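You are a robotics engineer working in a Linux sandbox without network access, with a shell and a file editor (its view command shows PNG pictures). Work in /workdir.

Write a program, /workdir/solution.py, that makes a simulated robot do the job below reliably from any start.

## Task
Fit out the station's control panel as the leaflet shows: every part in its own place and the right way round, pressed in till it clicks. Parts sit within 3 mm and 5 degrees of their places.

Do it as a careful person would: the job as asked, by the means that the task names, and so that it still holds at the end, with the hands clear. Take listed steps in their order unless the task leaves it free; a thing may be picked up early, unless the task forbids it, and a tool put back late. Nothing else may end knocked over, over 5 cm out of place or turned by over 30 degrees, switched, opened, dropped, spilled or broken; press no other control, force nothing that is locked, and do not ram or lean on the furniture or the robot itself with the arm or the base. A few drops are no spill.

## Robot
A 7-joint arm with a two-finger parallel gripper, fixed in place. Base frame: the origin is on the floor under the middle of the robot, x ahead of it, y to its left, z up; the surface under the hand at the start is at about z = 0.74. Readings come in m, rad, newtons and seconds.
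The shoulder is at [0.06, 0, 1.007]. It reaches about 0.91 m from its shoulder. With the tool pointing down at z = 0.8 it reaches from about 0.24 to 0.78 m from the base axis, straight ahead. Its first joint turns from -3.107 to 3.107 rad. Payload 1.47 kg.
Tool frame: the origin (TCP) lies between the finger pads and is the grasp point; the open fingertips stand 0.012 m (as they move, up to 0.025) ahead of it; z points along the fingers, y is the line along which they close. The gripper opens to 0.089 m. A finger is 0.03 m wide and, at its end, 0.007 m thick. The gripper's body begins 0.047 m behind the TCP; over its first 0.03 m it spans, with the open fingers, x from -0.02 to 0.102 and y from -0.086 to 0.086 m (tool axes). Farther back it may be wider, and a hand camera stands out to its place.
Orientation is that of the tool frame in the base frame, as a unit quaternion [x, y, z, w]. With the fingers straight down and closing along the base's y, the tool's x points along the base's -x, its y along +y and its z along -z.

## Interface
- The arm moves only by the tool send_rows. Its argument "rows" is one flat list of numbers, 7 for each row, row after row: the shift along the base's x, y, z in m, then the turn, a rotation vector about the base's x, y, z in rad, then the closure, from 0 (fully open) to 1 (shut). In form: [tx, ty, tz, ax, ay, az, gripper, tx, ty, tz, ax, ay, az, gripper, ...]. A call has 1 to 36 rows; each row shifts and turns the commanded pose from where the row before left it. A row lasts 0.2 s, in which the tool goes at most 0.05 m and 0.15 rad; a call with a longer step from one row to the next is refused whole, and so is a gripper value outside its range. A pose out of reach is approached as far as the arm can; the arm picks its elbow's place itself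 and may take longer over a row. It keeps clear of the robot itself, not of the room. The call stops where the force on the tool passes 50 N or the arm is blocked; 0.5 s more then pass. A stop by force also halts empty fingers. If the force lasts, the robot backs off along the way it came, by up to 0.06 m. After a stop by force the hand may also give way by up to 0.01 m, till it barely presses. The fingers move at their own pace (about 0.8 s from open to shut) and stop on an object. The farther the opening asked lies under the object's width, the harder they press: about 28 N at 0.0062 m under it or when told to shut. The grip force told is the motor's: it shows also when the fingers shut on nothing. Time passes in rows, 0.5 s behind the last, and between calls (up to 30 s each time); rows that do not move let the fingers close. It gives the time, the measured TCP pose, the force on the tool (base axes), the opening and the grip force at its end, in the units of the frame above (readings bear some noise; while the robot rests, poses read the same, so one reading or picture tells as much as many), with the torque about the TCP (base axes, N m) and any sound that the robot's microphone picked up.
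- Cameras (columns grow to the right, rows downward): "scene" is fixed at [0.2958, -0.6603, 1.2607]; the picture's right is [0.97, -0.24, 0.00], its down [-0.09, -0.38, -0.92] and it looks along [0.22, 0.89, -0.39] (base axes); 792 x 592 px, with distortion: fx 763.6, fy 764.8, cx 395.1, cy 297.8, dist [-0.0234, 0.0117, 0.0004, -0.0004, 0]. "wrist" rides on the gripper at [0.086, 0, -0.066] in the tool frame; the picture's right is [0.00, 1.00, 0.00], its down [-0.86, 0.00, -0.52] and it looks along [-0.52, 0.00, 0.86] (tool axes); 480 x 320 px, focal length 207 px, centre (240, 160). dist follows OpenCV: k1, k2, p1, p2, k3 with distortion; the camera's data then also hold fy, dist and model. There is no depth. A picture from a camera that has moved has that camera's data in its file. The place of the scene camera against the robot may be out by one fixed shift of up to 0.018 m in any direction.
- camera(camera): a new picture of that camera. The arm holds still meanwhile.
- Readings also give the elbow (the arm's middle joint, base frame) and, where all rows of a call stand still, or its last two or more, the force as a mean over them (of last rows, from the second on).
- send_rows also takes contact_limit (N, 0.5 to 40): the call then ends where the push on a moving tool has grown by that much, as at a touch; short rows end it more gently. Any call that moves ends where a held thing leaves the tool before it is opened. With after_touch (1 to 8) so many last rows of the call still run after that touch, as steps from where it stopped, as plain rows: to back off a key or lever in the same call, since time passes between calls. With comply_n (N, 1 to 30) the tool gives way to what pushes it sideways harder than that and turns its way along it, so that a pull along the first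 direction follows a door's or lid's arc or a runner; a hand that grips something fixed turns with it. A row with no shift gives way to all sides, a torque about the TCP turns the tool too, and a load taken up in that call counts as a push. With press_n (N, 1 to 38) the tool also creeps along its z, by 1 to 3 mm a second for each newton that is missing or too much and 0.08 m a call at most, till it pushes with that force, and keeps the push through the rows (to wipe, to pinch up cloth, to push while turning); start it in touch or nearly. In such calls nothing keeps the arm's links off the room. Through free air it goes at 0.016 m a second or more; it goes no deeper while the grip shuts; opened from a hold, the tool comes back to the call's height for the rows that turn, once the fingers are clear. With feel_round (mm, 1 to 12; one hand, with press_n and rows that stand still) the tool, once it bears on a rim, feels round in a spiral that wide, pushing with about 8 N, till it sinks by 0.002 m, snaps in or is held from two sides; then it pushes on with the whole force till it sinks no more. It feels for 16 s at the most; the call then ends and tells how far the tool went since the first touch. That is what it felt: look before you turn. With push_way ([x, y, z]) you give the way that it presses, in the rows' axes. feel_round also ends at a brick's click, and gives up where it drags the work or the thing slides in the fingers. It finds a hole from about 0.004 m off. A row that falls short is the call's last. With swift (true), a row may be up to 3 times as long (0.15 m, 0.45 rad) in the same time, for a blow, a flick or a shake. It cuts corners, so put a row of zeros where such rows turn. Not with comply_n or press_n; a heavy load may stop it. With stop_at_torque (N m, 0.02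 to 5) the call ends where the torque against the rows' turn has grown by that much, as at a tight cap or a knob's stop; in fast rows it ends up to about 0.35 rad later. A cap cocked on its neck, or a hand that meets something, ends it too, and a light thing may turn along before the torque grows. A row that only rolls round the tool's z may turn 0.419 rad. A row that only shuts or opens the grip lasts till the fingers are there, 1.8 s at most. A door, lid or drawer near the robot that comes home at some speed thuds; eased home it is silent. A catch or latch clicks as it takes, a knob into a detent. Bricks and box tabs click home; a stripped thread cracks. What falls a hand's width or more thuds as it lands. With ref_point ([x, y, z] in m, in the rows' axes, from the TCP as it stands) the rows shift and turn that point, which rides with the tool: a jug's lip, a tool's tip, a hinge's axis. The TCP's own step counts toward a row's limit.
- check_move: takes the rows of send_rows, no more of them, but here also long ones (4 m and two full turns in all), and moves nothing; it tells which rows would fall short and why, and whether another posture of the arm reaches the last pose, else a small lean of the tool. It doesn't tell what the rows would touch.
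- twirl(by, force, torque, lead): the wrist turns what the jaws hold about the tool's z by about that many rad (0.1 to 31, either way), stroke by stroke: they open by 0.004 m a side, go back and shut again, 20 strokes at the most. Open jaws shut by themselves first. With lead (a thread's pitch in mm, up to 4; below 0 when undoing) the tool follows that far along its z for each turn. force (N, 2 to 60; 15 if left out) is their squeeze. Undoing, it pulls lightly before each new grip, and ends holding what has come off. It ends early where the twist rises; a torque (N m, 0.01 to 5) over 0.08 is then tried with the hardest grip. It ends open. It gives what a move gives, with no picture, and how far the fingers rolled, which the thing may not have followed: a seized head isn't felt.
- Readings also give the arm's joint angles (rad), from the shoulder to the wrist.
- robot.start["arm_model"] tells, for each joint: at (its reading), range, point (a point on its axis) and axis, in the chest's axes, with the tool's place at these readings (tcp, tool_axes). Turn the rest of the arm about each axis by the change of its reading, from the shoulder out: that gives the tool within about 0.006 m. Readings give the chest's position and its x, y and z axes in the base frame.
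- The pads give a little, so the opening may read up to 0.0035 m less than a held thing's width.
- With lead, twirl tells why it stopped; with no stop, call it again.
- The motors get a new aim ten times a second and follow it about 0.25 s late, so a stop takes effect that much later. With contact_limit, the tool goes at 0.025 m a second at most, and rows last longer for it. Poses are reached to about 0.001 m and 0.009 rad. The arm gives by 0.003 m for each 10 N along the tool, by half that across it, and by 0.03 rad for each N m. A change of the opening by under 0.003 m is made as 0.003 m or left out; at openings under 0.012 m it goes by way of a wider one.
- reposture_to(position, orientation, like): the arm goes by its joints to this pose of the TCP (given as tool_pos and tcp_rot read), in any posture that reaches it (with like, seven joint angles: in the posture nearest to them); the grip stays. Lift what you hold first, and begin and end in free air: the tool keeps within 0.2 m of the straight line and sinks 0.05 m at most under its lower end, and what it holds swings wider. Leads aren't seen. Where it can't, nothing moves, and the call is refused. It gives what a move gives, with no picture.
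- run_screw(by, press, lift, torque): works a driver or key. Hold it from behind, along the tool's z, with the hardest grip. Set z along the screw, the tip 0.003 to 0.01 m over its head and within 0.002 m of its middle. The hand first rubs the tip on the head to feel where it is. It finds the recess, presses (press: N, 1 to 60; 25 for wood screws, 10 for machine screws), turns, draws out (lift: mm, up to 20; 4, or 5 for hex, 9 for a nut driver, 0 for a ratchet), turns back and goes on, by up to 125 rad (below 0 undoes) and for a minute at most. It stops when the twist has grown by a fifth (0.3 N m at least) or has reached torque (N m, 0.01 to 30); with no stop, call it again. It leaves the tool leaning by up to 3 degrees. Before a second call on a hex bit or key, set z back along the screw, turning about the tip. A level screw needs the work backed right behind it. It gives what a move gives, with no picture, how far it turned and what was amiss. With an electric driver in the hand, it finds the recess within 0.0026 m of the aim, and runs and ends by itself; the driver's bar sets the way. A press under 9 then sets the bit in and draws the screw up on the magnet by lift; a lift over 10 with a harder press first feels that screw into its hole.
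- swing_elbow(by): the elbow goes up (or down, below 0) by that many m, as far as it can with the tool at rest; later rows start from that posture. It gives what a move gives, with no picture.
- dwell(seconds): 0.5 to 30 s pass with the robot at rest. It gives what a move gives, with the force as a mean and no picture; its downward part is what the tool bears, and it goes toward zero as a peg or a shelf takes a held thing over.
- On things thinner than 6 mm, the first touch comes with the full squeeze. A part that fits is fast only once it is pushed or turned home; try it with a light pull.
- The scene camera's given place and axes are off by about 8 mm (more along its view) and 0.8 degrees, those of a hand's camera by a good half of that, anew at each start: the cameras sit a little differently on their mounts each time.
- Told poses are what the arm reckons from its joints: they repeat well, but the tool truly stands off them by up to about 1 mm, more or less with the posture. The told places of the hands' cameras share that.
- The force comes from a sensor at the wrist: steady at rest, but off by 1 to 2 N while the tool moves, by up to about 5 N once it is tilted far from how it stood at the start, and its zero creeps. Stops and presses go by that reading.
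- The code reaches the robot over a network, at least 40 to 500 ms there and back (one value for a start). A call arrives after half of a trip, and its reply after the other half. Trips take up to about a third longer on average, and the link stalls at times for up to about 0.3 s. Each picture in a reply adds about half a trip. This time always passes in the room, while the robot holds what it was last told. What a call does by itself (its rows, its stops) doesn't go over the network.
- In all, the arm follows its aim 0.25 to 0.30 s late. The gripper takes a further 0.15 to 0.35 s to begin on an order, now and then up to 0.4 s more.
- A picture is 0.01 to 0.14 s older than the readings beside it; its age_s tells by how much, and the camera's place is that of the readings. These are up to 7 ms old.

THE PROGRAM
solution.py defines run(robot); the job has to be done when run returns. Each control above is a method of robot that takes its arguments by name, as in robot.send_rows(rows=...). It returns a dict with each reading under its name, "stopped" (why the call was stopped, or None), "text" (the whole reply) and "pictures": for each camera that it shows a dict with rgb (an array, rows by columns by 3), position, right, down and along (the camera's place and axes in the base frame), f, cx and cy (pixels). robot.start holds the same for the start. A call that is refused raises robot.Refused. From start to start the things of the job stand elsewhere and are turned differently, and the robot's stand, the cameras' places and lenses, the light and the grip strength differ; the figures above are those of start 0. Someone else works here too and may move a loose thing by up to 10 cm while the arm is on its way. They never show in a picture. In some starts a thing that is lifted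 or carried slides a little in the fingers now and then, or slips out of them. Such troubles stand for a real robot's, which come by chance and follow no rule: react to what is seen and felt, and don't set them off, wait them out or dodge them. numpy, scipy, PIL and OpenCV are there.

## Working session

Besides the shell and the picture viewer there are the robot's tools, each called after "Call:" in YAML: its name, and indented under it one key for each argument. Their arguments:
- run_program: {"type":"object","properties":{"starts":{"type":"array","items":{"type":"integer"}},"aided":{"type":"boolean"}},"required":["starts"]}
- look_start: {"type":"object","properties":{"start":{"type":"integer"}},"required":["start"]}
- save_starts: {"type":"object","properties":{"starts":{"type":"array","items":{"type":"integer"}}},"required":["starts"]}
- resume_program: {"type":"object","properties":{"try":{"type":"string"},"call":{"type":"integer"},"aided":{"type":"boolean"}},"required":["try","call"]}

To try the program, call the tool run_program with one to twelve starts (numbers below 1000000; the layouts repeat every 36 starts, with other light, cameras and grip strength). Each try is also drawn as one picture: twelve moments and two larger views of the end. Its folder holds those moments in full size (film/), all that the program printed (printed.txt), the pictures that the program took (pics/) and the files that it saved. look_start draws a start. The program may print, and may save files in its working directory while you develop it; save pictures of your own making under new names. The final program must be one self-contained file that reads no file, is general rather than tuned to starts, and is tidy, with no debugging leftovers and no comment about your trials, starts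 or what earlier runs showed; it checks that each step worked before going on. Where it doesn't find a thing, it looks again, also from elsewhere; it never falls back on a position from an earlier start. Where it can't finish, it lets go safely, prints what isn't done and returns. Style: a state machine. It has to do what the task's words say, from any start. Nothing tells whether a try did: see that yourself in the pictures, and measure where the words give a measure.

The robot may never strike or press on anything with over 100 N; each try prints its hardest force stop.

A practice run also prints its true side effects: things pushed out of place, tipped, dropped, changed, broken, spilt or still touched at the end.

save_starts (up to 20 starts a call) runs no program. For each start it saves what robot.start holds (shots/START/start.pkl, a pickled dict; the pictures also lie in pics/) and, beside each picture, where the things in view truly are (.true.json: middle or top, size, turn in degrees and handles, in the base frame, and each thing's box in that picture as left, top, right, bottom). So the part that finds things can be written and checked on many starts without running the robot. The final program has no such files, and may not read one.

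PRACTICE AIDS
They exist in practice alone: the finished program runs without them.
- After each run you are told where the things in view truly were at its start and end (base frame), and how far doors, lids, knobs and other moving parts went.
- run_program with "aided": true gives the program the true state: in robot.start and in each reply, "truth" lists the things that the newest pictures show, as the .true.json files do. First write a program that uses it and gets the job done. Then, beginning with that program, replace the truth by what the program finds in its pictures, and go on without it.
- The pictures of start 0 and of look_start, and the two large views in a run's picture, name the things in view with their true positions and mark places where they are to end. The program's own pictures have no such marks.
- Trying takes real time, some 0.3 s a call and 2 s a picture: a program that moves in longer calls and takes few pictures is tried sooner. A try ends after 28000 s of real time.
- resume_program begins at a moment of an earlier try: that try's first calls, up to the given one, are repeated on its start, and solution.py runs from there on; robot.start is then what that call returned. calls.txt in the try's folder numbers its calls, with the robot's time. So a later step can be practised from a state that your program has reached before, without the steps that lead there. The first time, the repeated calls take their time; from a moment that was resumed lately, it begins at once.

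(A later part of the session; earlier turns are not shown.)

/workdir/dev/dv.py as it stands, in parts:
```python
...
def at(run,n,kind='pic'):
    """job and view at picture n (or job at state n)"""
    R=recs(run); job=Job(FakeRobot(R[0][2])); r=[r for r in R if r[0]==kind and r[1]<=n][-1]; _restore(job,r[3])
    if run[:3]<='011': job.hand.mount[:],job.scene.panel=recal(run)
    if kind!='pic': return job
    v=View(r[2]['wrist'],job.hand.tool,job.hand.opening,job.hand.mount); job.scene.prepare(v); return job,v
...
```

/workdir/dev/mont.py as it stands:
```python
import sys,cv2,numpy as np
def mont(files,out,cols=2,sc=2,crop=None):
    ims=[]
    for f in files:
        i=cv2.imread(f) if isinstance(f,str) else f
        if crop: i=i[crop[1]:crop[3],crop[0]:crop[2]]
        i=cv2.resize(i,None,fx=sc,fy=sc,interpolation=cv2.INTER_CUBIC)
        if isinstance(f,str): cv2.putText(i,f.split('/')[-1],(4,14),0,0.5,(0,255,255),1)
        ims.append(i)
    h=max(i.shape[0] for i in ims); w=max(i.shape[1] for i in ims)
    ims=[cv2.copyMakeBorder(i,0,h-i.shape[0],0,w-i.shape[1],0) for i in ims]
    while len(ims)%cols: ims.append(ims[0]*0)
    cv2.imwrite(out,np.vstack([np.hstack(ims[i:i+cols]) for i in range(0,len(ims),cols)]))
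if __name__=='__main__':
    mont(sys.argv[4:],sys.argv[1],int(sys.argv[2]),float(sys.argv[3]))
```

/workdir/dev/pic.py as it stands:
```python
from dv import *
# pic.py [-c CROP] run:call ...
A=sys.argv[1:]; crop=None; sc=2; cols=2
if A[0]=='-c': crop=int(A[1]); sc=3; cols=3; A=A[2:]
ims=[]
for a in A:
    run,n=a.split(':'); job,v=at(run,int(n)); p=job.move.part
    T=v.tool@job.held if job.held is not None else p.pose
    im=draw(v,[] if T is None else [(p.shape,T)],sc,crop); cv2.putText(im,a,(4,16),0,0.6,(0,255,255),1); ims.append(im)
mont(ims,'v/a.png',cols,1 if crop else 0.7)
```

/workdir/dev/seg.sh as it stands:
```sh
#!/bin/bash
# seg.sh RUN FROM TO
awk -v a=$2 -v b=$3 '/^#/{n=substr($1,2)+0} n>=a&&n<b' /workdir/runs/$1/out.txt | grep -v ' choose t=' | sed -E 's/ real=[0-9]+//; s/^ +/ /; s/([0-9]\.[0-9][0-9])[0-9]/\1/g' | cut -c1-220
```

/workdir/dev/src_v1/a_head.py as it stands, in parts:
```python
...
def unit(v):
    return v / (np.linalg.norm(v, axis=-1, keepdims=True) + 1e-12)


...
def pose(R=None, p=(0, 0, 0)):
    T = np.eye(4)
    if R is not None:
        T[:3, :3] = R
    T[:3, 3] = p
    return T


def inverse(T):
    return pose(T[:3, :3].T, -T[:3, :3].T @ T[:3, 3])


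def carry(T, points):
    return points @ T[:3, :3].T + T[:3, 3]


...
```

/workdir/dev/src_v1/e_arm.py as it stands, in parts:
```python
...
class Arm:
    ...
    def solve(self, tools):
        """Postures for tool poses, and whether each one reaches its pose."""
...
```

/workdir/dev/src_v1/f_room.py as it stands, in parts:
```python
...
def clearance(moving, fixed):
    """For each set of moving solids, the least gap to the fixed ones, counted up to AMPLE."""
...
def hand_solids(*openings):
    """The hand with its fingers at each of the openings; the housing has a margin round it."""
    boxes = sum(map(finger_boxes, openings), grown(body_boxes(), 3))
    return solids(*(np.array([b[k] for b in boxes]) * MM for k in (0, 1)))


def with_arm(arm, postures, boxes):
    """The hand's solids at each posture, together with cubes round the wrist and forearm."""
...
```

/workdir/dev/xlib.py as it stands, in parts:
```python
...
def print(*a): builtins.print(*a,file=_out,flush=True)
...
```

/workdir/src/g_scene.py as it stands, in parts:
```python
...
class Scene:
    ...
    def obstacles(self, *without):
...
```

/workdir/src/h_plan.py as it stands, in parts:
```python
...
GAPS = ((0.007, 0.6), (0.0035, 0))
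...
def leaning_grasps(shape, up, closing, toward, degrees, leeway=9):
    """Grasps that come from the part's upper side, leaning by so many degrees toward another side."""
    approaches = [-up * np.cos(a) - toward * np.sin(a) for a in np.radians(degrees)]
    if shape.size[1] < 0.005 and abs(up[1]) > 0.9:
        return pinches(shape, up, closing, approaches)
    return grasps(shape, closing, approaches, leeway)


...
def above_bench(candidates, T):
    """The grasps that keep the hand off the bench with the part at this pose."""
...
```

```bash
cd /workdir && bash dev/seg.sh 021_start43 600 790 | cut -c1-190 | grep -v travel
```

```text
#600 take t=1330
 down [-0.13 -0.35 0.43] 0.00815
 width 0.02 0.02 27.40
#603 align t=1337
 TEST DROP relay 2 [-0.10 -0.04 0.11]
 FAULT Fault('test drop')
#605 recover t=1344
#607 search t=1348
 perched? relay 2 [0.40 0.44 0.77] [0.41 0.44 0.76] [0.99 -0.05 0.01] 2.03 0.65 -0.00766
 perched? relay 2 [0.36 0.46 0.84] [0.39 0.45 0.83] [0.21 -0.25 -0.94] -0.51 0.43 0.00008
#613 inspect t=1360
 move relay 2 perched [1 0 0] [1 0 0] 1.27
 ways [0.77 0.41 0.41 0.79]
 refit relay 2 perched [0.00 0.04] [1 0 0] 2.14 0.77
#615 take t=1373
 down [0.32 -0.78 0.14] 0.00983
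 width 0.045 0.04 27.30
#618 set_down t=1380
 grip 1.21 [0.21 -0.44 -0.28] 2.62 [0.67 0.6 0.54] 
 placed [0.06 -0.02 6.51] True [-1.3 -0.2 0.9]
 FAULT Fault('the part did not reach the bench')
#621 recover t=1386
#623 put_away t=1389
#623 set_down t=1389
 grip 0.93 [0.16 -0.38 -0.44] 1.65 [0.68 0.61 0.54] 
 placed [-0.35 0.17 6.61] True [-1 0.1 1]
 FAULT Fault('the part did not reach the bench')
#626 recover t=1396
#628 put_away t=1399
#628 set_down t=1399
 grip 1.46 [0.33 -0.41 -0.26] 3.61 [0.67 0.57 0.54] 
 placed [0.26 0.94 6.41] True [-1.1 -0.3 1.8]
 FAULT Fault('the part did not reach the bench')
#632 recover t=1407
#634 put_away t=1410
#634 set_down t=1410
 grip 5.82 [6.42 0.30 -7.20] 12.81 [0.64 0.58 0.55 0.67 0.59 0.63 0.49 0.57 0.77] SLID
#636 put_away t=1415
#636 set_down t=1415
 grip 0.33 [-0.11 0.04 -0.03] -0.62 [0.76 0.67 0.49] 
 placed [-0.37 0.79 1.52] True [-1 0.1 1.1]
#642 inspect t=1426
 move relay 2 flat [1 0 0] [0 0 1] 2.14
 ways [0.24 0.4 0.39 0.22]
 ways [0.15 0.15 0.16 0.17]
 refit relay 2 flat [0.01 0.02] [1 0 0] 1.57 0.56
#644 inspect t=1431
 move relay 2 flat [1 0 0] [0 0 1] 2.20
 ways [0.53 0.31 0.32 0.54]
 ways [0.33 0.18 0.26 0.34]
 refit relay 2 flat [0.00 0] [1 0 0] 1.58 0.53
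#646 take t=1433
 down [0.29 0.19 -0.55] 0.00794
 width 0.02 0.02 16.30
 FAULT Fault('the fingers did not close on the part')
#649 recover t=1441
#651 search t=1444
 refit relay 2 flat [0.00 0.04] [1 0 0] 1.74 0.50
#657 inspect t=1458
 move relay 2 flat [1 0 0] [0 0 1] 2.21
 ways [0.53 0.33 0.31 0.55]
 ways [0.53 0.32 0.32 0.54]
 ways [0.39 0.17 0.18 0.4]
 ways [0.22 0.29 0.27 0.22]
 refit relay 2 flat [0.00 0.05] [1 0 0] 1.51 0.53
#659 inspect t=1465
 move relay 2 flat [1 0 0] [0 0 1] 2.21
 ways [0.53 0.21 0.32 0.53]
 ways [0.4 0.26 0.29 0.41]
 ways [0.3 0.28 0.29 0.31]
 refit relay 2 flat [0 0.00] [1 0 0] 1.51 0.53
#661 take t=1468
 down [-0.20 0.71 0.74] 0.00399
 width 0.02 0.02 16.90
 FAULT Fault('the fingers did not close on the part')
#664 recover t=1476
#666 search t=1479
 refit relay 2 flat [0.00 0.04] [1 0 0] 1.75 0.52
#672 inspect t=1492
 move relay 2 flat [1 0 0] [0 0 1] 2.27
 ways [0.52 0.29 0.27 0.54]
 ways [0.52 0.32 0.32 0.52]
 ways [0.27 0.21 0.24 0.27]
 ways [0.17 0.18 0.17 0.16]
 refit relay 2 flat [0.00 0.05] [1 0 0] 1.45 0.52
#674 inspect t=1500
 move relay 2 flat [1 0 0] [0 0 1] 2.27
 ways [0.52 0.28 0.3 0.53]
 ways [0.53 0.31 0.31 0.54]
 refit relay 2 flat [0 0.00] [1 0 0] 1.43 0.52
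#676 take t=1503
 down [-0.67 0.21 0.12] 0.006
 width 0.02 0.02 18.60
 FAULT Fault('the fingers did not close on the part')
#679 recover t=1510
#681 search t=1513
 refit relay 2 flat [0.00 0.02] [1 0 0] 1.68 0.58
#687 inspect t=1527
 move relay 3 flat [1 0 0] [1 0 0] 2.55
 refit relay 3 flat [0 0.00] [1 0 0] 2.40 0.82
#689 take t=1535
 down [-0.77 0.25 -0.17] 0.00024
 width 0.043 0.04 26.80
#692 set_down t=1543
 grip 1.08 [0.01 -0.48 -0.26] 0.65 [0.82 0.62 0.5] 
 placed [-0.06 0.01 -0.86] False [-1.4 0.1 2.8]
#699 inspect t=1556
 move relay 3 flat [1 0 0] [0 0 1] 2.14
 refit relay 3 flat [0.00 0.01] [1 0 0] 2.54 0.90
#701 take t=1562
 down [-0.47 -0.09 -0.31] 0.00223
 width 0.02 0.02 27.00
#704 set_down t=1569
 NO LOW ROUTE
 grip 0.55 [0.12 -0.01 -0.36] 0.49 [0.95 0.95 0.94] 
 placed [0.2 -0.24 -0.85] False [-1.5 0.5 3.2]
#710 inspect t=1583
 move relay 3 flat [0 0 1] plug 3.56
 refit relay 3 flat [0.00 0.00] [0 0 1] 2.24 0.93
#713 take t=1591
 down [-0.54 -0.15 -0.4] 0.00425
 width 0.02 0.02 27.20
#716 align t=1598
 TEST DROP relay 3 [0.11 -0.04 0.07]
 FAULT Fault('test drop')
#719 recover t=1604
#721 search t=1607
 refit white fuse carrier flat [0 0.01] [1 0 0] 2.39 0.85
 perched? relay 3 [0.49 0.34 0.77] [0.49 0.35 0.76] [-0.01 1 -0.00] 2.52 0.77 -0.00438
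#732 inspect t=1625
 move relay 3 perched [0 1 0] [0 1 0] 0.93
 refit relay 3 perched [0.00 0.05] [0 1 0] 2.71 0.91
#736 search t=1655
 refit relay 3 perched [0.00 0.02] [0 1 0] 2.41 0.81
#742 inspect t=1689
 move relay 3 perched [0 1 0] [0 1 0] 1.16
 refit relay 3 perched [0.00 0.02] [0 1 0] 2.72 0.92
#745 search t=1715
 refit relay 3 perched [0.00 0.05] [0 1 0] 2.42 0.76
#751 inspect t=1750
 move relay 3 perched [0 1 0] [0 1 0] 1.10
 refit relay 3 perched [0.00 0.05] [0 1 0] 2.64 0.92
#753 search t=1770
 refit relay 3 perched [0.00 0.03] [0 1 0] 2.45 0.83
#759 inspect t=1802
 move relay 3 perched [0 1 0] [0 1 0] 1.13
 refit relay 3 perched [0.00 0.03] [0 1 0] 2.68 0.91
#766 search t=1829
 refit relay 3 perched [0.00 0.02] [0 1 0] 2.44 0.80
#772 inspect t=1862
 move relay 4 flat [1 0 0] [0 0 1] 2.14
 refit relay 4 flat [0.00 0.01] [1 0 0] 2.55 0.91
#775 take t=1867
 down [0.16 -0.46 -0.51] 0.00942
 width 0.02 0.02 28.20
#778 set_down t=1874
 grip 0.37 [-0.10 -0.02 0.01] 0.71 [0.95 0.95 0.94] 
 placed [0.52 -0.41 -1.39] True [-0.7 0.9 1.4]
#784 inspect t=1890
 move relay 4 flat [0 0 1] plug 3.56
 refit relay 4 flat [0.00 0.00] [0 0 1] 2.57 0.88
#786 take t=1897
 down [0.57 -0.12 0.47] 0.00745
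 width 0.02 0.02 27.20
#789 align t=1904
 grip 0.88 [0.21 -0.10 0.59] -2.34 [0.9 0.25 0.26] 
 seat [0.12 -0.04 -0.06] 0.82 off [0.23 0.54 19.35] [-0.04 -0.01 -0.14]
 grip 0.86 [0.22 -0.12 0.68] -1.82 [0.86 0.34 0.27] 
 seat [0.13 0.04 -0.02] 0.78 off [0.49 0.40 10.71] [-0.04 -0.01 -0.15]
```

```bash
cd /workdir && bash dev/seg.sh 021_start47 525 680 | cut -c1-190 | grep -v travel
```

```text
#525 align t=1212
 TEST DROP memory card [0.09 -0.15 0.05]
 FAULT Fault('test drop')
#527 recover t=1215
#529 search t=1218
 refit relay 1 flat [0.00 0.01] [1 0 0] 2.60 0.84
 refit relay 2 flat [0.00 0.03] [1 0 0] 2.47 0.88
 refit relay 3 flat [0.00 0.01] [1 0 0] 2.59 0.88
 holder [0.45 0.10 0.74] 0.46 [0.99 0.00] [-0.17 -0]
 flat? memory card [0.47 0.12 0.74] [0 1 0] 2.87 0.65
 flat? memory card [0.47 0.12 0.74] [0 1 0] 2.87 0.65
 flat? memory card [0.47 0.12 0.74] [0 1 0] 2.87 0.65
 flat? memory card [0.47 0.12 0.74] [0 1 0] 2.87 0.65
 flat? memory card [0.45 0.10 0.74] [0 1 0] 2.87 0.65
 flat? memory card [0.45 0.10 0.74] [0 1 0] 2.87 0.65
 perched? memory card [0.46 0.12 0.75] [0.46 0.11 0.74] [0.03 0.87 0.48] 2.94 0.83 -0.00109
 ink [94.40 13.78]
#540 read_card t=1237
 refit memory card perched [0.00 0.04] [0 1 0] 2.80 0.86
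 ink [52.03 20.48]
#549 inspect t=1264
 move relay 1 flat [1 0 0] [1 0 0] 1.34
 ways [0.21 0.27 0.22 0.2]
 ways [0.2 0.1 0.13 0.26]
 refit relay 1 flat [0.00 0.02] [1 0 0] 2.19 0.66
#551 take t=1275
 down [-0.08 0.04 -0.15] 0.009485
 width 0.042 0.04 22.10
#554 set_down t=1283
 grip 1.25 [-0.00 -0.28 0.79] -1.52 [0.89 0.57 0.34] 
 placed [0.26 -0.13 -2.25] False [0.4 -0.1 0.4]
#560 inspect t=1296
 move relay 2 flat [1 0 0] [1 0 0] 2.20
 refit relay 2 flat [0.00 0.03] [1 0 0] 2.58 0.87
#562 take t=1303
 down [-0.07 0.24 -0.10] 0.00803
 width 0.021 0.02 21.90
#565 set_down t=1311
 grip 0.94 [-0.05 -0.06 -0.03] 1.92 [0.79 0.22 0.11] 
 placed [0.27 -0.21 -1.36] False [0.3 0.1 1.4]
#571 search t=1324
 refit memory card perched [0.00 0.06] [0 1 0] 2.95 0.83
 ink [95.60 14.19]
 refit relay 3 flat [0 0.00] [1 0 0] 2.55 0.86
#583 search t=1345
 refit memory card perched [0 0.01] [0 1 0] 2.93 0.84
 ink [102.17 11.64]
 refit relay 3 flat [0 0.00] [1 0 0] 2.53 0.86
#594 search t=1366
 refit memory card perched [0.00 0.01] [0 1 0] 2.93 0.84
 ink [100.66 13.11]
 refit relay 3 flat [0 0.00] [1 0 0] 2.58 0.87
#611 search t=1393
 refit memory card perched [0.00 0.01] [0 1 0] 2.92 0.83
 ink [96.56 13.73]
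 refit relay 3 flat [0 0.00] [1 0 0] 2.58 0.88
#622 inspect t=1413
 move relay 1 flat [1 0 0] [0 0 1] 2.14
 refit relay 1 flat [0.00 0.02] [1 0 0] 2.50 0.88
#629 take t=1426
 down [-0.23 -0.22 -0.03] 0.00733
 width 0.021 0.02 26.80
#632 set_down t=1434
 grip 1.63 [0.05 0.03 -0.69] 1.47 [0.99 0.98 0.93] 
 placed [-0.12 -0.14 -0.10] True [0.2 0 1.3]
#638 inspect t=1448
 move relay 1 flat [0 0 1] plug 3.56
 refit relay 1 flat [0.00 0.00] [0 0 1] 2.42 0.86
#641 take t=1457
 down [-0.00 0.21 0.23] 0.00441
 width 0.021 0.02 25.10
#644 align t=1464
 grip 0.96 [0.18 -0.12 -0.03] -2.34 [0.87 0.3 0.27] 
 seat [-0.09 -0.03 -0.06] 0.85 off [1.03 0.29 19.01] [-0.10 0.14 -0.00]
 grip 1.06 [0.18 -0.16 0.06] -2.62 [0.84 0.4 0.31] 
 seat [0.11 -0.04 -0.08] 0.87 off [0.45 -0.28 10.72] [-0.10 0.14 0.08]
#648 plug t=1474
 touch [0.53 0.03 7.72] False
 press 10 [0.47 -0.18 6.43] [-0.25 0.20 0.08] [-2.9 -3.8 11.2] False
 press 18 [0.63 -0.12 4.52] [-0.00 0.18 0.08] [-3 -3.7 15.4] False
 press 27 [0.55 0.09 0.32] [0.19 0.02 0.08] [-5.3 -6.1 26.8] True
 eased [0.49 0.17 0.43] [0.65 0.09 0.08] [3.5 3.6 4.3]
#654 release t=1484
 verify 2.41
#657 inspect t=1488
 move relay 2 flat [1 0 0] [0 0 1] 2.14
 refit relay 2 flat [0.00 0.00] [1 0 0] 2.53 0.86
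#659 take t=1494
 down [0.17 0.07 -0.38] 0.0035
 width 0.021 0.02 27.80
#662 set_down t=1502
 NO LOW ROUTE
 grip 0.67 [0.02 -0.12 -0.18] 0.55 [0.98 0.98 0.96] 
 placed [0 0.24 -0.75] False [0.5 0.6 1.3]
#668 inspect t=1517
 move relay 2 flat [0 0 1] plug 3.56
 refit relay 2 flat [0.00 0.03] [0 0 1] 2.57 0.79
#671 take t=1526
 down [0.32 0.11 0.20] 0.00611
 width 0.021 0.02 24.50
#674 align t=1534
 grip 0.84 [0.13 -0.05 -0.32] -1.74 [0.85 0.85 0.19] 
 seat [-0.02 -0.19 -0.12] 0.86 off [-0.84 0.38 18.8] [0.25 -0.04 0.10]
 grip 0.91 [0.14 -0.07 -0.27] -1.97 [0.84 0.42 0.33] 
 seat [-0.02 -0.18 -0.15] 0.84 off [-0.05 0.30 10.53] [0.24 -0.04 0.06]
#679 plug t=1543
 touch [0.36 0.02 8.33] False
 press 10 [-0.03 0.11 6.33] [0.09 0.01 0.21] [-3.5 -3.8 10.8] False
 press 18 [0.02 0.01 4.63] [0.50 -0.06 0.31] [-2.4 -3.3 14.6] False
 press 27 [-0.20 0.41 0.13] [0.65 -0.12 0.21] [-5.7 -5.2 27.6] True
 eased [-0.23 0.26 0.23] [1.01 -0.10 0.21] [4.2 4.1 3.3]
```

```bash
cd /workdir && cat dev/dv.py && rm -f v/a.png && python dev/pic.py 021_start43:614 021_start43:620 021_start43:635 021_start43:645 021_start43:733 021_start47:548 2>&1 | tail -3; grep -c . runs/021_start43/calls.txt; sed -n '612,648p' runs/021_start43/calls.txt | cut -c1-60 | grep camera; sed -n '730,736p' runs/021_start43/calls.txt | cut -c1-60 | grep camera;  sed -n '538,550p' runs/021_start47/calls.txt | cut -c1-60 | grep camera
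```

```text
import sys,pickle,json,time,glob,os
sys.path.insert(0,'/workdir/dev')
from mont import mont
def note(*a): print(*[np.round(x,3).tolist() if isinstance(x,(float,np.ndarray,np.floating,tuple)) else x for x in a])
for _f in sorted(glob.glob('/workdir/src/*.py')): exec(compile(open(_f).read(),_f,'exec'))
np.set_printoptions(suppress=True,precision=4,linewidth=170)
def mkview(r,mount,cam='wrist'):
    st=r.get('state',r); p=r['pictures'][cam]
    if cam=='scene':
        p=dict(p); K=np.array([[p['f'],0,p['cx']],[0,p['fy'],p['cy']],[0,0,1]]); K2=K.copy(); K2[1,1]=p['f']
        p['rgb']=cv2.undistort(p['rgb'],K,np.array(p['dist']),None,K2)
    return View(p,pose(Rotation.from_quat(st['tcp_rot']).as_matrix(),st['tool_pos']),st['gripper_width'],mount)
def draw(v,items,sc=3,crop=None,found=False,gamma=0.75,blockers=()):
    im=cv2.resize((255*(np.clip(v.raw,0,255)/255)**gamma).astype(np.uint8)[...,::-1],None,fx=sc,fy=sc,interpolation=cv2.INTER_CUBIC); im=np.ascontiguousarray(im); P=[]
    for sh,T in items:
        o=Outline(v,sh,T,blockers)
        if not len(o.points): continue
        px=v.project(carry(T,o.points))[0]; P.append(px)
        o.search(T,2); e=o.errors(T)[0]
        for q,ee,tr in zip(px,e,o.trust):
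            cv2.circle(im,tuple(int(round(a)) for a in (q+.5)*sc-.5),1 if sc>2 else 0,(0,255,0) if abs(ee)<0.7 and tr>0.1 else (255,0,255),-1)
    if crop and P:
        c=(np.vstack(P).min(0)+np.vstack(P).max(0))/2*sc; im=cv2.getRectSubPix(im,(crop,crop),(float(round(c[0]))+.5,float(round(c[1]))+.5))
    return im
def fit_dims(groups,shape,iters=(3,2,2,1.5,1.5),free_mount=None,on_bench=True):
    """groups: list of [views,T]; frees all box faces; returns lo,hi offsets"""
    B=len(shape.lo); N=6*B+6*len(groups)+6
    tot=np.zeros(6*B)
    for reach in iters:
        H=np.zeros((N,N)); g=np.zeros(N)
        for gi,(views,T) in enumerate(groups):
            for v in views:
                o=Outline(v,shape,T,(),on_bench)
                if len(o.points)<5: continue
                o.search(T,reach); e,w_,gr=o.errors(T); w=o.trust*robust(e,1.2*reach)
                J=np.zeros((len(e),N)); gl=gr@T[:3,:3]; side=shape.edge_side[o.index]; ow=shape.edge_owner[o.index]
                for k in range(3):
                    m=np.flatnonzero(side[:,k]!=0); J[m,ow[m]*6+k+3*(side[m,k]>0)]=gl[m,k]
                J[:,6*B+6*gi:6*B+6*gi+6]=np.c_[gr,np.cross(w_-T[:3,3],gr)]
                if free_mount is not None:
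                    lo=carry(inverse(v.camera),w_); lg=gr@v.camera[:3,:3]; J[:,-6:]=np.c_[-lg,-np.cross(lo,lg)]
                H+=J.T@(J*w[:,None]); g+=J.T@(w*e)
        info=np.diag(H)[:6*B].copy()
        pr=np.r_[np.full(6*B,1/0.002**2),np.full(N-6*B,1/0.05**2)]
        if free_mount is not None:
            for gi in range(len(groups)): pr[6*B+6*gi+2:6*B+6*gi+5]=1e14
        g[:6*B]+=pr[:6*B]*tot
        s=-np.linalg.solve(H+np.diag(pr),g); tot+=s[:6*B]; d=s[:6*B].reshape(B,2,3)
        thin=(shape.hi-shape.lo)<0.2*MM; d[:,0][thin]=d[:,1][thin]
        shape.lo+=d[:,0]; shape.hi+=d[:,1]
        sd=shape.edge_side; shape.edge_point+=np.where(sd<0,d[shape.edge_owner,0],0)+np.where(sd>0,d[shape.edge_owner,1],0)
        for gi,gp in enumerate(groups): gp[1]=nudged(gp[1],s[6*B+6*gi:6*B+6*gi+6],gp[1][:3,3])
        if free_mount is not None: free_mount[:]=free_mount@pose(turn(s[-3:]),s[-6:-3])
    sg=(1/np.sqrt(info+1)).reshape(B,2,3)
    for b in range(B):
        print(b,COLOUR_NAMES[shape.colour[b]],' | '.join(' '.join(f'{a[b,k]*1000:7.2f}'+('?' if sg[b,j,k]>0.0004 else ' ') for j,a in enumerate((shape.lo,shape.hi))) for k in range(3)))
from build import records
_W=open('/workdir/dev/wrap.py').read(); exec(_W[_W.index('def _restore'):_W.index('def mark')])
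def mark(*a): pass
_RC={}
def recs(run):
    if run not in _RC: _RC[run]=list(records(run))
    return _RC[run]
class FakeRobot:
    class Refused(Exception): pass
    def __init__(s,st): s.start=st
def at(run,n,kind='pic'):
    """job and view at picture n (or job at state n)"""
    R=recs(run); job=Job(FakeRobot(R[0][2])); r=[r for r in R if r[0]==kind and r[1]<=n][-1]; _restore(job,r[3])
    if run[:3]<='011': job.hand.mount[:],job.scene.panel=recal(run)
    if kind!='pic': return job
    v=View(r[2]['wrist'],job.hand.tool,job.hand.opening,job.hand.mount); job.scene.prepare(v); return job,v
def tool_of(r): return pose(Rotation.from_quat(r['tcp_rot']).as_matrix(),r['tool_pos'])
_CAL={}
def recal(run):
    if run not in _CAL:
        R=recs(run); s=[r for r in R if r[0]=='state' and r[2]=='choose'][0][3]; m=NOMINAL_MOUNT@s['mount']
        V=[View(r[2]['wrist'],tool_of(r[3]['reply']),0.0888,m) for r in R if r[0]=='pic' and 3<r[1]<28]
        _CAL[run]=m,fit_mount(V,panel_shape(),s['scene']['panel'],m,(3,2,2,1.5,1.5))[0]
    return _CAL[run]
900
613 1360.5 s camera
615 1372.8 s camera
620 1383.9 s camera
625 1393.5 s camera
630 1403.0 s camera
636 1414.8 s camera
638 1418.8 s camera
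644 1430.8 s camera
646 1433.1 s camera
732 1625.1 s camera
736 1654.9 s camera
540 1237.0 s camera
547 1257.5 s camera
549 1264.0 s camera
```

```bash
cd /workdir && rm -f v/a.png && python dev/pic.py -c 480 021_start43:615 021_start43:620 021_start43:636 021_start43:646 021_start43:736 021_start47:547 2>&1 | tail -3
```

```text
(no output)
```

View /workdir/v/a.png

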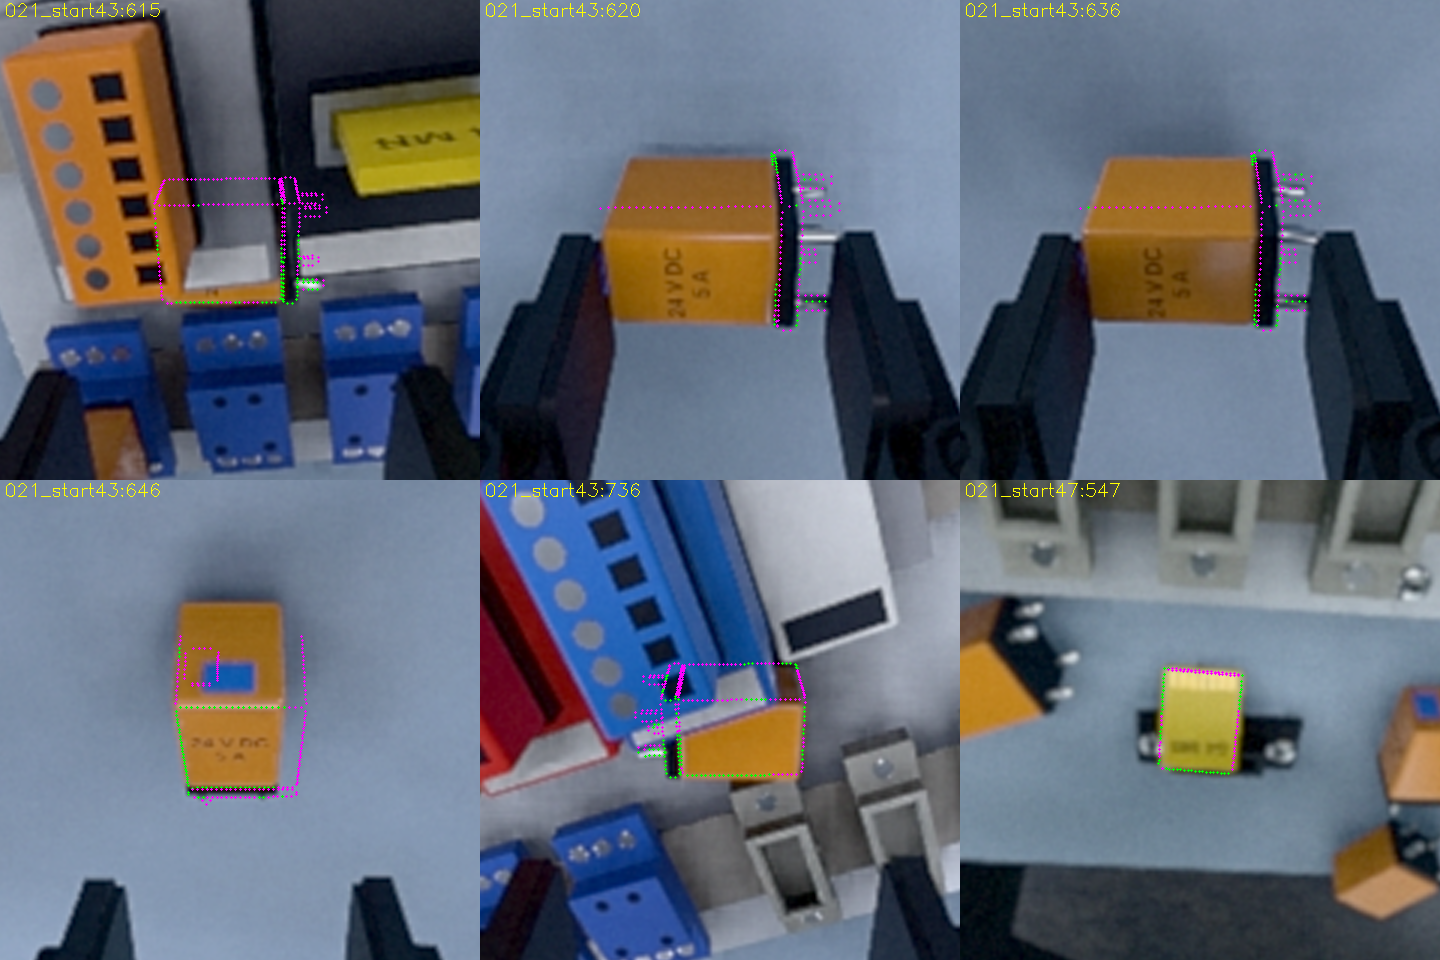

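```bash
cd /workdir && cat src/f_room.py; cat dev/t36.py; sed -n 1,200p src/b_shapes.py | sed -n '/^def panel_shape/,/^def leaflet/p'; grep -n "RACK_Y\|RAIL_Y" src/b_shapes.py | head -4
```

```text
# ---------------------------------------------------------------- room to move
# A solid is an oriented box, held as five rows: its three axes, its centre and its half sizes.

AMPLE = 0.02
LYING_HEIGHT = 0.04
LIFTS = np.arange(0, 0.25, 0.01)


def solids(lo, hi):
    lo, hi = np.atleast_2d(lo), np.atleast_2d(hi)
    return np.concatenate([np.tile(np.eye(3), (len(lo), 1, 1)), (lo + hi)[:, None] / 2, (hi - lo)[:, None] / 2], 1)


def placed(boxes, T):
    """The solids at one pose, or at each of several."""
    out = np.tile(boxes, T.shape[:-2] + (1, 1, 1))
    out[..., :4, :] = boxes[:, :4] @ np.swapaxes(T[..., None, :3, :3], -1, -2)
    out[..., 3, :] += T[..., None, :3, 3]
    return out


def extent(boxes):
    """Half sizes along the base's axes."""
    return np.sum(np.abs(boxes[..., :3, :]) * boxes[..., 4, :, None], -2)


def lowest(boxes):
    return (boxes[..., 3, 2] - extent(boxes)[..., 2]).min(-1)


def clearance(moving, fixed):
    """For each set of moving solids, the least gap to the fixed ones, counted up to AMPLE."""
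    near, reach, span = True, extent(moving), extent(fixed)
    for k in range(3):
        near = near & (np.abs(moving[:, :, 3, k, None] - fixed[:, 3, k]) < reach[..., k, None] + span[:, k] + AMPLE)
    which, i, j = np.nonzero(near)
    a, b = moving[which, i], fixed[j]
    crossed = unit(np.cross(a[:, :3, None], b[:, None, :3]).reshape(-1, 9, 3))
    lines = np.concatenate([a[:, :3], b[:, :3], crossed], 1).transpose(0, 2, 1)
    gaps = np.abs((a[:, 3:4] - b[:, 3:4]) @ lines) - sum(c[:, 4:] @ np.abs(c[:, :3] @ lines) for c in (a, b))
    out = np.full(len(moving), AMPLE)
    np.minimum.at(out, which, np.where(np.abs(lines).sum(1) > 0.5, gaps[:, 0], -1).max(1))
    return out


def hand_solids(*openings):
    """The hand with its fingers at each of the openings; the housing has a margin round it."""
    boxes = sum(map(finger_boxes, openings), grown(body_boxes(), 3))
    return solids(*(np.array([b[k] for b in boxes]) * MM for k in (0, 1)))


def with_arm(arm, postures, boxes):
    """The hand's solids at each posture, together with cubes round the wrist and forearm."""
    tools, points, _ = arm.forward(postures)
    cubes = placed(solids(*np.multiply.outer([-1, 1], np.outer([0.06, 0.055, 0.045, 0.045], np.ones(3)))), tools)
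    elbow, wrist = points[:, 3], points[:, 4]
    cubes[:, :, 3] = np.stack([tools[:, :3, 3] - 0.24 * tools[:, :3, 2], wrist,
                               (2 * wrist + elbow) / 3, (wrist + 2 * elbow) / 3], 1)
    return np.concatenate([placed(boxes, tools), cubes], 1)


def cheapest_way(costs):
    """One column for each row of a table, moving by one column at most, with the least sum; or None."""
    totals = [costs[0]]
    for row in costs[1:]:
        totals.append(row + np.minimum(totals[-1], ndimage.minimum_filter1d(totals[-1], 3) + 0.005))
    way = [np.argmin(totals[-1])]
    for total in totals[-2::-1]:
        change = np.abs(np.arange(len(total)) - way[-1])
        way.append(np.argmin(np.where(change > 1, np.inf, total + 0.005 * change)))
    return way[::-1] if np.isfinite(totals[-1].min()) else None


def low_route(arm, start, goal, boxes, fixed):
    """Legs that carry a thing straight and low over whatever lies in its way, or None."""
    first, last = arm.solve([start, goal])[0]
    count = 3 + int(max(np.abs(last - first).max() / 0.05, gap_between(start, goal)[0] / 0.012))
    sweep = arm.forward(np.linspace(first, last, count))[0]
    line, heights = np.linspace(start[:3, 3], goal[:3, 3], count), min(start[2, 3], goal[2, 3]) + LIFTS
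    for straightness in 1, 0.75, 0.5:
        tools = np.repeat(shifted(sweep, straightness * (line - sweep[:, :3, 3]))[:, None], len(heights), 1)
        tools[..., 2, 3] = heights
        postures, reached = arm.solve(tools.reshape(-1, 4, 4))
        swept = with_arm(arm, postures, boxes)
        gaps = np.minimum(clearance(swept, fixed), lowest(swept) - BENCH_Z - 0.006)
        danger = np.where(reached & (gaps > 0.004), 30 * np.maximum(0.75 * AMPLE - gaps, 0), np.inf).reshape(count, -1)
        costs = ndimage.maximum_filter1d(danger, 5, axis=0) + LIFTS
        costs[0, heights < start[2, 3] - 0.005] = costs[-1, heights < goal[2, 3] - 0.005] = np.inf
        way = cheapest_way(costs)
        if way:
            chain = list(tools[np.arange(count), way])
            return [(chain[:1], 0.035)] * bool(way[0]) + [(chain[1:], 0.035), ([goal], 0.035)]
    return None


def high_route(arm, start, goal, boxes, fixed):
    """Legs from one tool pose to another that sweep over the bench at a height that keeps clear, or None."""
    ends = np.array([start, goal])
    first, last = arm.solve(ends)[0]
    for level, radius in ((0, 1), (0.13, 1), (0.17, 1), (0.21, 1), (0.27, 1), (0.27, 0.5), (0.36, 1), (0.36, 0.42)):
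        raised = ends.copy()
        raised[:, 2, 3] = np.maximum(ends[:, 2, 3], BENCH_Z + level)
        out = raised[:, :2, 3] - arm.shoulder[:2]
        raised[:, :2, 3] -= unit(out) * np.maximum(np.linalg.norm(out, axis=1, keepdims=True) - radius, 0)
        corners = [first, *arm.solve(raised)[0], last]
        legs = [np.linspace(a, b, 2 + int(np.abs(b - a).max() / 0.04))
                for a, b in zip(corners, corners[1:]) if np.abs(b - a).max() > 1e-3] or [np.array([first, last])]
        swept = with_arm(arm, np.vstack(legs), boxes)
        gaps = np.minimum(clearance(swept, fixed), lowest(swept) - BENCH_Z - LYING_HEIGHT)
        from_ends = np.arange(len(gaps)) * 0.002
        needed = np.minimum(0.75 * AMPLE, np.minimum(gaps[0] + from_ends, gaps[-1] + from_ends[::-1]) - 2.5 * MM)
        if np.all(gaps >= needed):
            legs = [list(arm.forward(leg[1:])[0]) for leg in legs]
            legs[-1][-1] = goal
            return [(leg, 0.047) for leg in legs]
    return None
from t34 import *
for run,n,k in CASES[:7]:
    job,p=case(run,n,k); pl=job.planner; t=time.time(); out=''
    for i in range(7):
        m=pl.next_move(p)
        if m is None: out+=' STUCK'; break
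        T=m.part.pose@m.grasp.tool; room=clearance(placed(hand_solids(m.grasp.opening,m.grasp.width),T[None]),job.scene.obstacles(m.part))[0]
        out+=f" | {'' if m.part is p else m.part.name} hold {m.grasp.hold:.1f} room {1000*room:.1f} -> {None if m.place is None else upper_side(m.place).astype(int)}"
        if m.place is None: break
        m.part.pose=m.place; m.part.lie='flat'
    print(run,p.name[:12],out,round(time.time()-t,1))
def panel_shape():
    out = box(310, (-104.3, 105.7), (9, 12), 'plate') + box((-134, 130), (84, 104), (12, 30), 'duct')
    out += box(290, about(RACK_Y, 35), (12, 19.5), 'rail') + box(290, about(RAIL_Y, 35), (12, 19.5), 'rail')
    left, right, top = -105, 99, BAY_FLOOR + 8
    out += box((-107, 101), about(RACK_Y, 56), (19.5, BAY_FLOOR), 'rack')
    for s in (-1, 1):
        out += box((left, right), (RACK_Y + s * 22.3, RACK_Y + s * 26), (BAY_FLOOR, top), 'rack')
    ends = [left] + [x + s * (w - 5.4) / 2 for x, w in BAYS for s in (-1, 1)] + [right]
    for a, b in zip(ends[::2], ends[1::2]):
        out += box((a, b), about(RACK_Y, 44.6), (BAY_FLOOR, top), 'rack')
    for x, _ in BAYS:
        out += box(about(x, 6.3), about(RACK_Y, 28.5), (BAY_FLOOR, BAY_FLOOR + FILM), 'gold')
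    for x in (-112.8, 106.8):
        out += box(about(x, 10.2), about(RACK_Y, 44), (19.5, 35.5), 'duct')
    for x in RELAY_X:
        out += box(about(x, 28.5), about(RAIL_Y, 61.5), (19.5, 27.5), 'socket')
        out += box(about(x, 28.5), about(RAIL_Y, 29), (27.5, RELAY_TOP), 'socket')
        for u, v in RELAY_PINS:
            out += box(about(x + u, 3.7), about(RAIL_Y + v, 3.7), (RELAY_TOP, RELAY_TOP + FILM), 'black')
    for x in FUSE_X:
        out += box(about(x, 19), about(RAIL_Y, 58), (19.5, FUSE_FLOOR), 'beige')
        out += walls(x, RAIL_Y, (17.8, 32.8), (11.6, 26.6), (FUSE_FLOOR, FUSE_FLOOR + 7), 'beige')
    return Shape(out, 2.0)


def fingertip_reach(opening):
    """How far the fingertips stand ahead of the TCP at this opening."""
    return np.sqrt(0.055 ** 2 - (opening / 2 - 0.009) ** 2) - 0.030


def finger_boxes(opening):
    w, tip = opening / MM / 2, fingertip_reach(opening) / MM
    out = []
    for s in (-1, 1):
        for x, y, z in ((31, (0, 7.5), (38, 0)), (18, (7, 13), (42, 8)), (30, (0, 20), (56, 38)),
                        (30, (0, 34), (72, 52)), (30, (0, 51), (92, 66))):
            out += box(x, (s * (w + y[0]), s * (w + y[1])), (tip - z[0], tip - z[1]), 'black')
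    return out


def body_boxes():
    """The gripper's housing, the camera on its stalk, and the flange."""
    return (box(48, 104, (-60, -47), 'white') + box(62, 104, (-85, -60), 'white')
            + box(76, 104, (-195, -85), 'white') + box((-57, -32), 34, (-124, -84), 'black')
19:RACK_Y, RAIL_Y, CROWN_Y = 38, -60, 5
159:    out += box(290, about(RACK_Y, 35), (12, 19.5), 'rail') + box(290, about(RAIL_Y, 35), (12, 19.5), 'rail')
161:    out += box((-107, 101), about(RACK_Y, 56), (19.5, BAY_FLOOR), 'rack')
163:        out += box((left, right), (RACK_Y + s * 22.3, RACK_Y + s * 26), (BAY_FLOOR, top), 'rack')
```

```bash
cd /workdir && sed -n 1,14p dev/t34.py | cut -c1-260; cat > dev/t37.py <<'E'
from t34 import *
C=[('020_start40',1271,15),('021_start43',736,13),('021_start43',745,13),('021_start47',571,10)]
for run,n,k in C:
    job=at(run,n,'state'); p=job.scene.parts[k]; pl=job.planner; ob=job.scene.obstacles(p)
    print(run,p.name,np.round(1000*carry(inverse(job.scene.panel),p.middle)),p.pose[2,:3],p.lie)
    up=p.pose[2,:3]
    for gaps,degs in(((0.007,0.0035),(0,-20,20,-35,35,-50,50)),((0.002,),(0,-20,20,-35,35,-50,50)),((0.0035,),range(-60,61,10)),((0.002,),range(-60,61,10))):
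        globals()['GAPS']=tuple((g,0) for g in gaps); import dv; dv.GAPS=GAPS
        c=[]
        for closing in np.eye(3)[np.abs(up)<0.72]:
            top=unit(up-closing*(up@closing)); c+=leaning_grasps(p.shape,top,closing,np.cross(top,closing),degs,21)
        c=above_bench(c,p.pose) if c else c
        if not c: print('none'); continue
        T=p.pose@np.array([g.tool for g in c]); po,re=job.arm.solve(T); room=np.full(len(c),-1.)
        for o in set(g.opening for g in c):
            s=np.array([g.opening==o for g in c])&re
            if s.any(): room[s]=clearance(with_arm(job.arm,po[s],hand_solids(o,c[np.argmax(s)].width)),ob)
        i=np.argmax(room); print('  ',gaps,len(degs),len(c),'room',round(1000*room[i],1),'w',round(c[i].width*1000),'hold',round(c[i].hold,2),'lean',np.degrees(np.arccos(-T[i][2,2])).round())
E
python dev/t37.py
```

```text
from dv import *
import dv
dv.note=lambda *a:None
CASES=[('020_start0',495,10),('020_start40',455,10),('020_start43',469,10),('020_start40',823,12),('020_start40',1271,15),('020_start54',540,8),('020_start49',399,6),('020_start54',1480,17)]
def case(run,n,k):
    R=recs(run); S=[r for r in R if r[0]=='state' and r[1]>n and r[2]=='choose' and r[3]['parts'][k]['pose'] is not None]
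    s=S[min(3,len(S)-1)]; job=at(run,s[1],'state'); return job,job.scene.parts[k]
if __name__=='__main__':
  ims=[]
  for run,n,k in CASES:
    job,p=case(run,n,k); pl=job.planner; sc=job.scene
    up=p.pose[2,:3] if p.lie=='perched' else upper_side(p.pose)
    G=shifting_grasps(p.shape,up); n0=len(G); G=above_bench(G,p.pose); tools=p.pose@np.array([g.tool for g in G]); q,ok=job.arm.solve(tools); obs=sc.obstacles(p)
    room=np.array([clearance(placed(hand_solids(g.opening,g.width),T[None]),obs)[0] for g,T in zip(G,tools)])Traceback (most recent call last):
  File "/workdir/dev/t37.py", line 5, in <module>
    print(run,p.name,np.round(1000*carry(inverse(job.scene.panel),p.middle)),p.pose[2,:3],p.lie)
                                                                  ^^^^^^^^
  File "/workdir/src/g_scene.py", line 21, in middle
    return carry(self.pose, self.shape.middle)
  File "/workdir/src/a_head.py", line 48, in carry
    return points @ T[:3, :3].T + T[:3, 3]
                    ~^^^^^^^^
TypeError: 'NoneType' object is not subscriptable
```

```bash
cd /workdir && sed -i "s/job=at(run,n,'state'); p=job.scene.parts\[k\]; pl/job,p=case(run,n,k) if run<'021' else (lambda j:(j,j.scene.parts[k]))(at(run,n,'state')); pl/" dev/t37.py && python dev/t37.py
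```

```text
020_start40 purple fuse carrier [-89.  -8.  19.] [-0.998  -0.0608  0.0196] perched
   (0.007, 0.0035) 7 4768 room 0.0 w 30 hold 0.59 lean 3.0
   (0.002,) 7 2384 room 0.2 w 30 hold 0.59 lean 3.0
   (0.0035,) 13 4386 room 0.7 w 30 hold 0.63 lean 11.0
   (0.002,) 13 4386 room 0.7 w 30 hold 0.63 lean 11.0
021_start43 relay 3 [ 51. -11.  22.] [ 0.0245  0.9992 -0.0301] perched
   (0.007, 0.0035) 7 8434 room -1.1 w 44 hold 0.56 lean 2.0
   (0.002,) 7 4217 room -1.3 w 22 hold 0.38 lean 20.0
   (0.0035,) 13 7628 room -0.2 w 44 hold 0.73 lean 10.0
   (0.002,) 13 7628 room 0.1 w 44 hold 0.73 lean 10.0
021_start43 relay 3 [ 51. -11.  22.] [ 0.0258  0.9994 -0.0236] perched
   (0.007, 0.0035) 7 8450 room -1.4 w 22 hold 0.38 lean 20.0
   (0.002,) 7 4225 room -1.0 w 44 hold 0.56 lean 1.0
   (0.0035,) 13 7633 room 0.2 w 44 hold 0.73 lean 10.0
   (0.002,) 13 7633 room 0.2 w 44 hold 0.73 lean 10.0
021_start47 memory card [  93. -148.    9.] [-0.0037  0.8635  0.5043] perched
   (0.007, 0.0035) 7 32 room -1.7 w 24 hold 0.6 lean 20.0
   (0.002,) 7 16 room -1.7 w 24 hold 0.6 lean 20.0
   (0.0035,) 13 22 room -1.7 w 24 hold 0.6 lean 20.0
   (0.002,) 13 22 room -1.7 w 24 hold 0.6 lean 20.0
```

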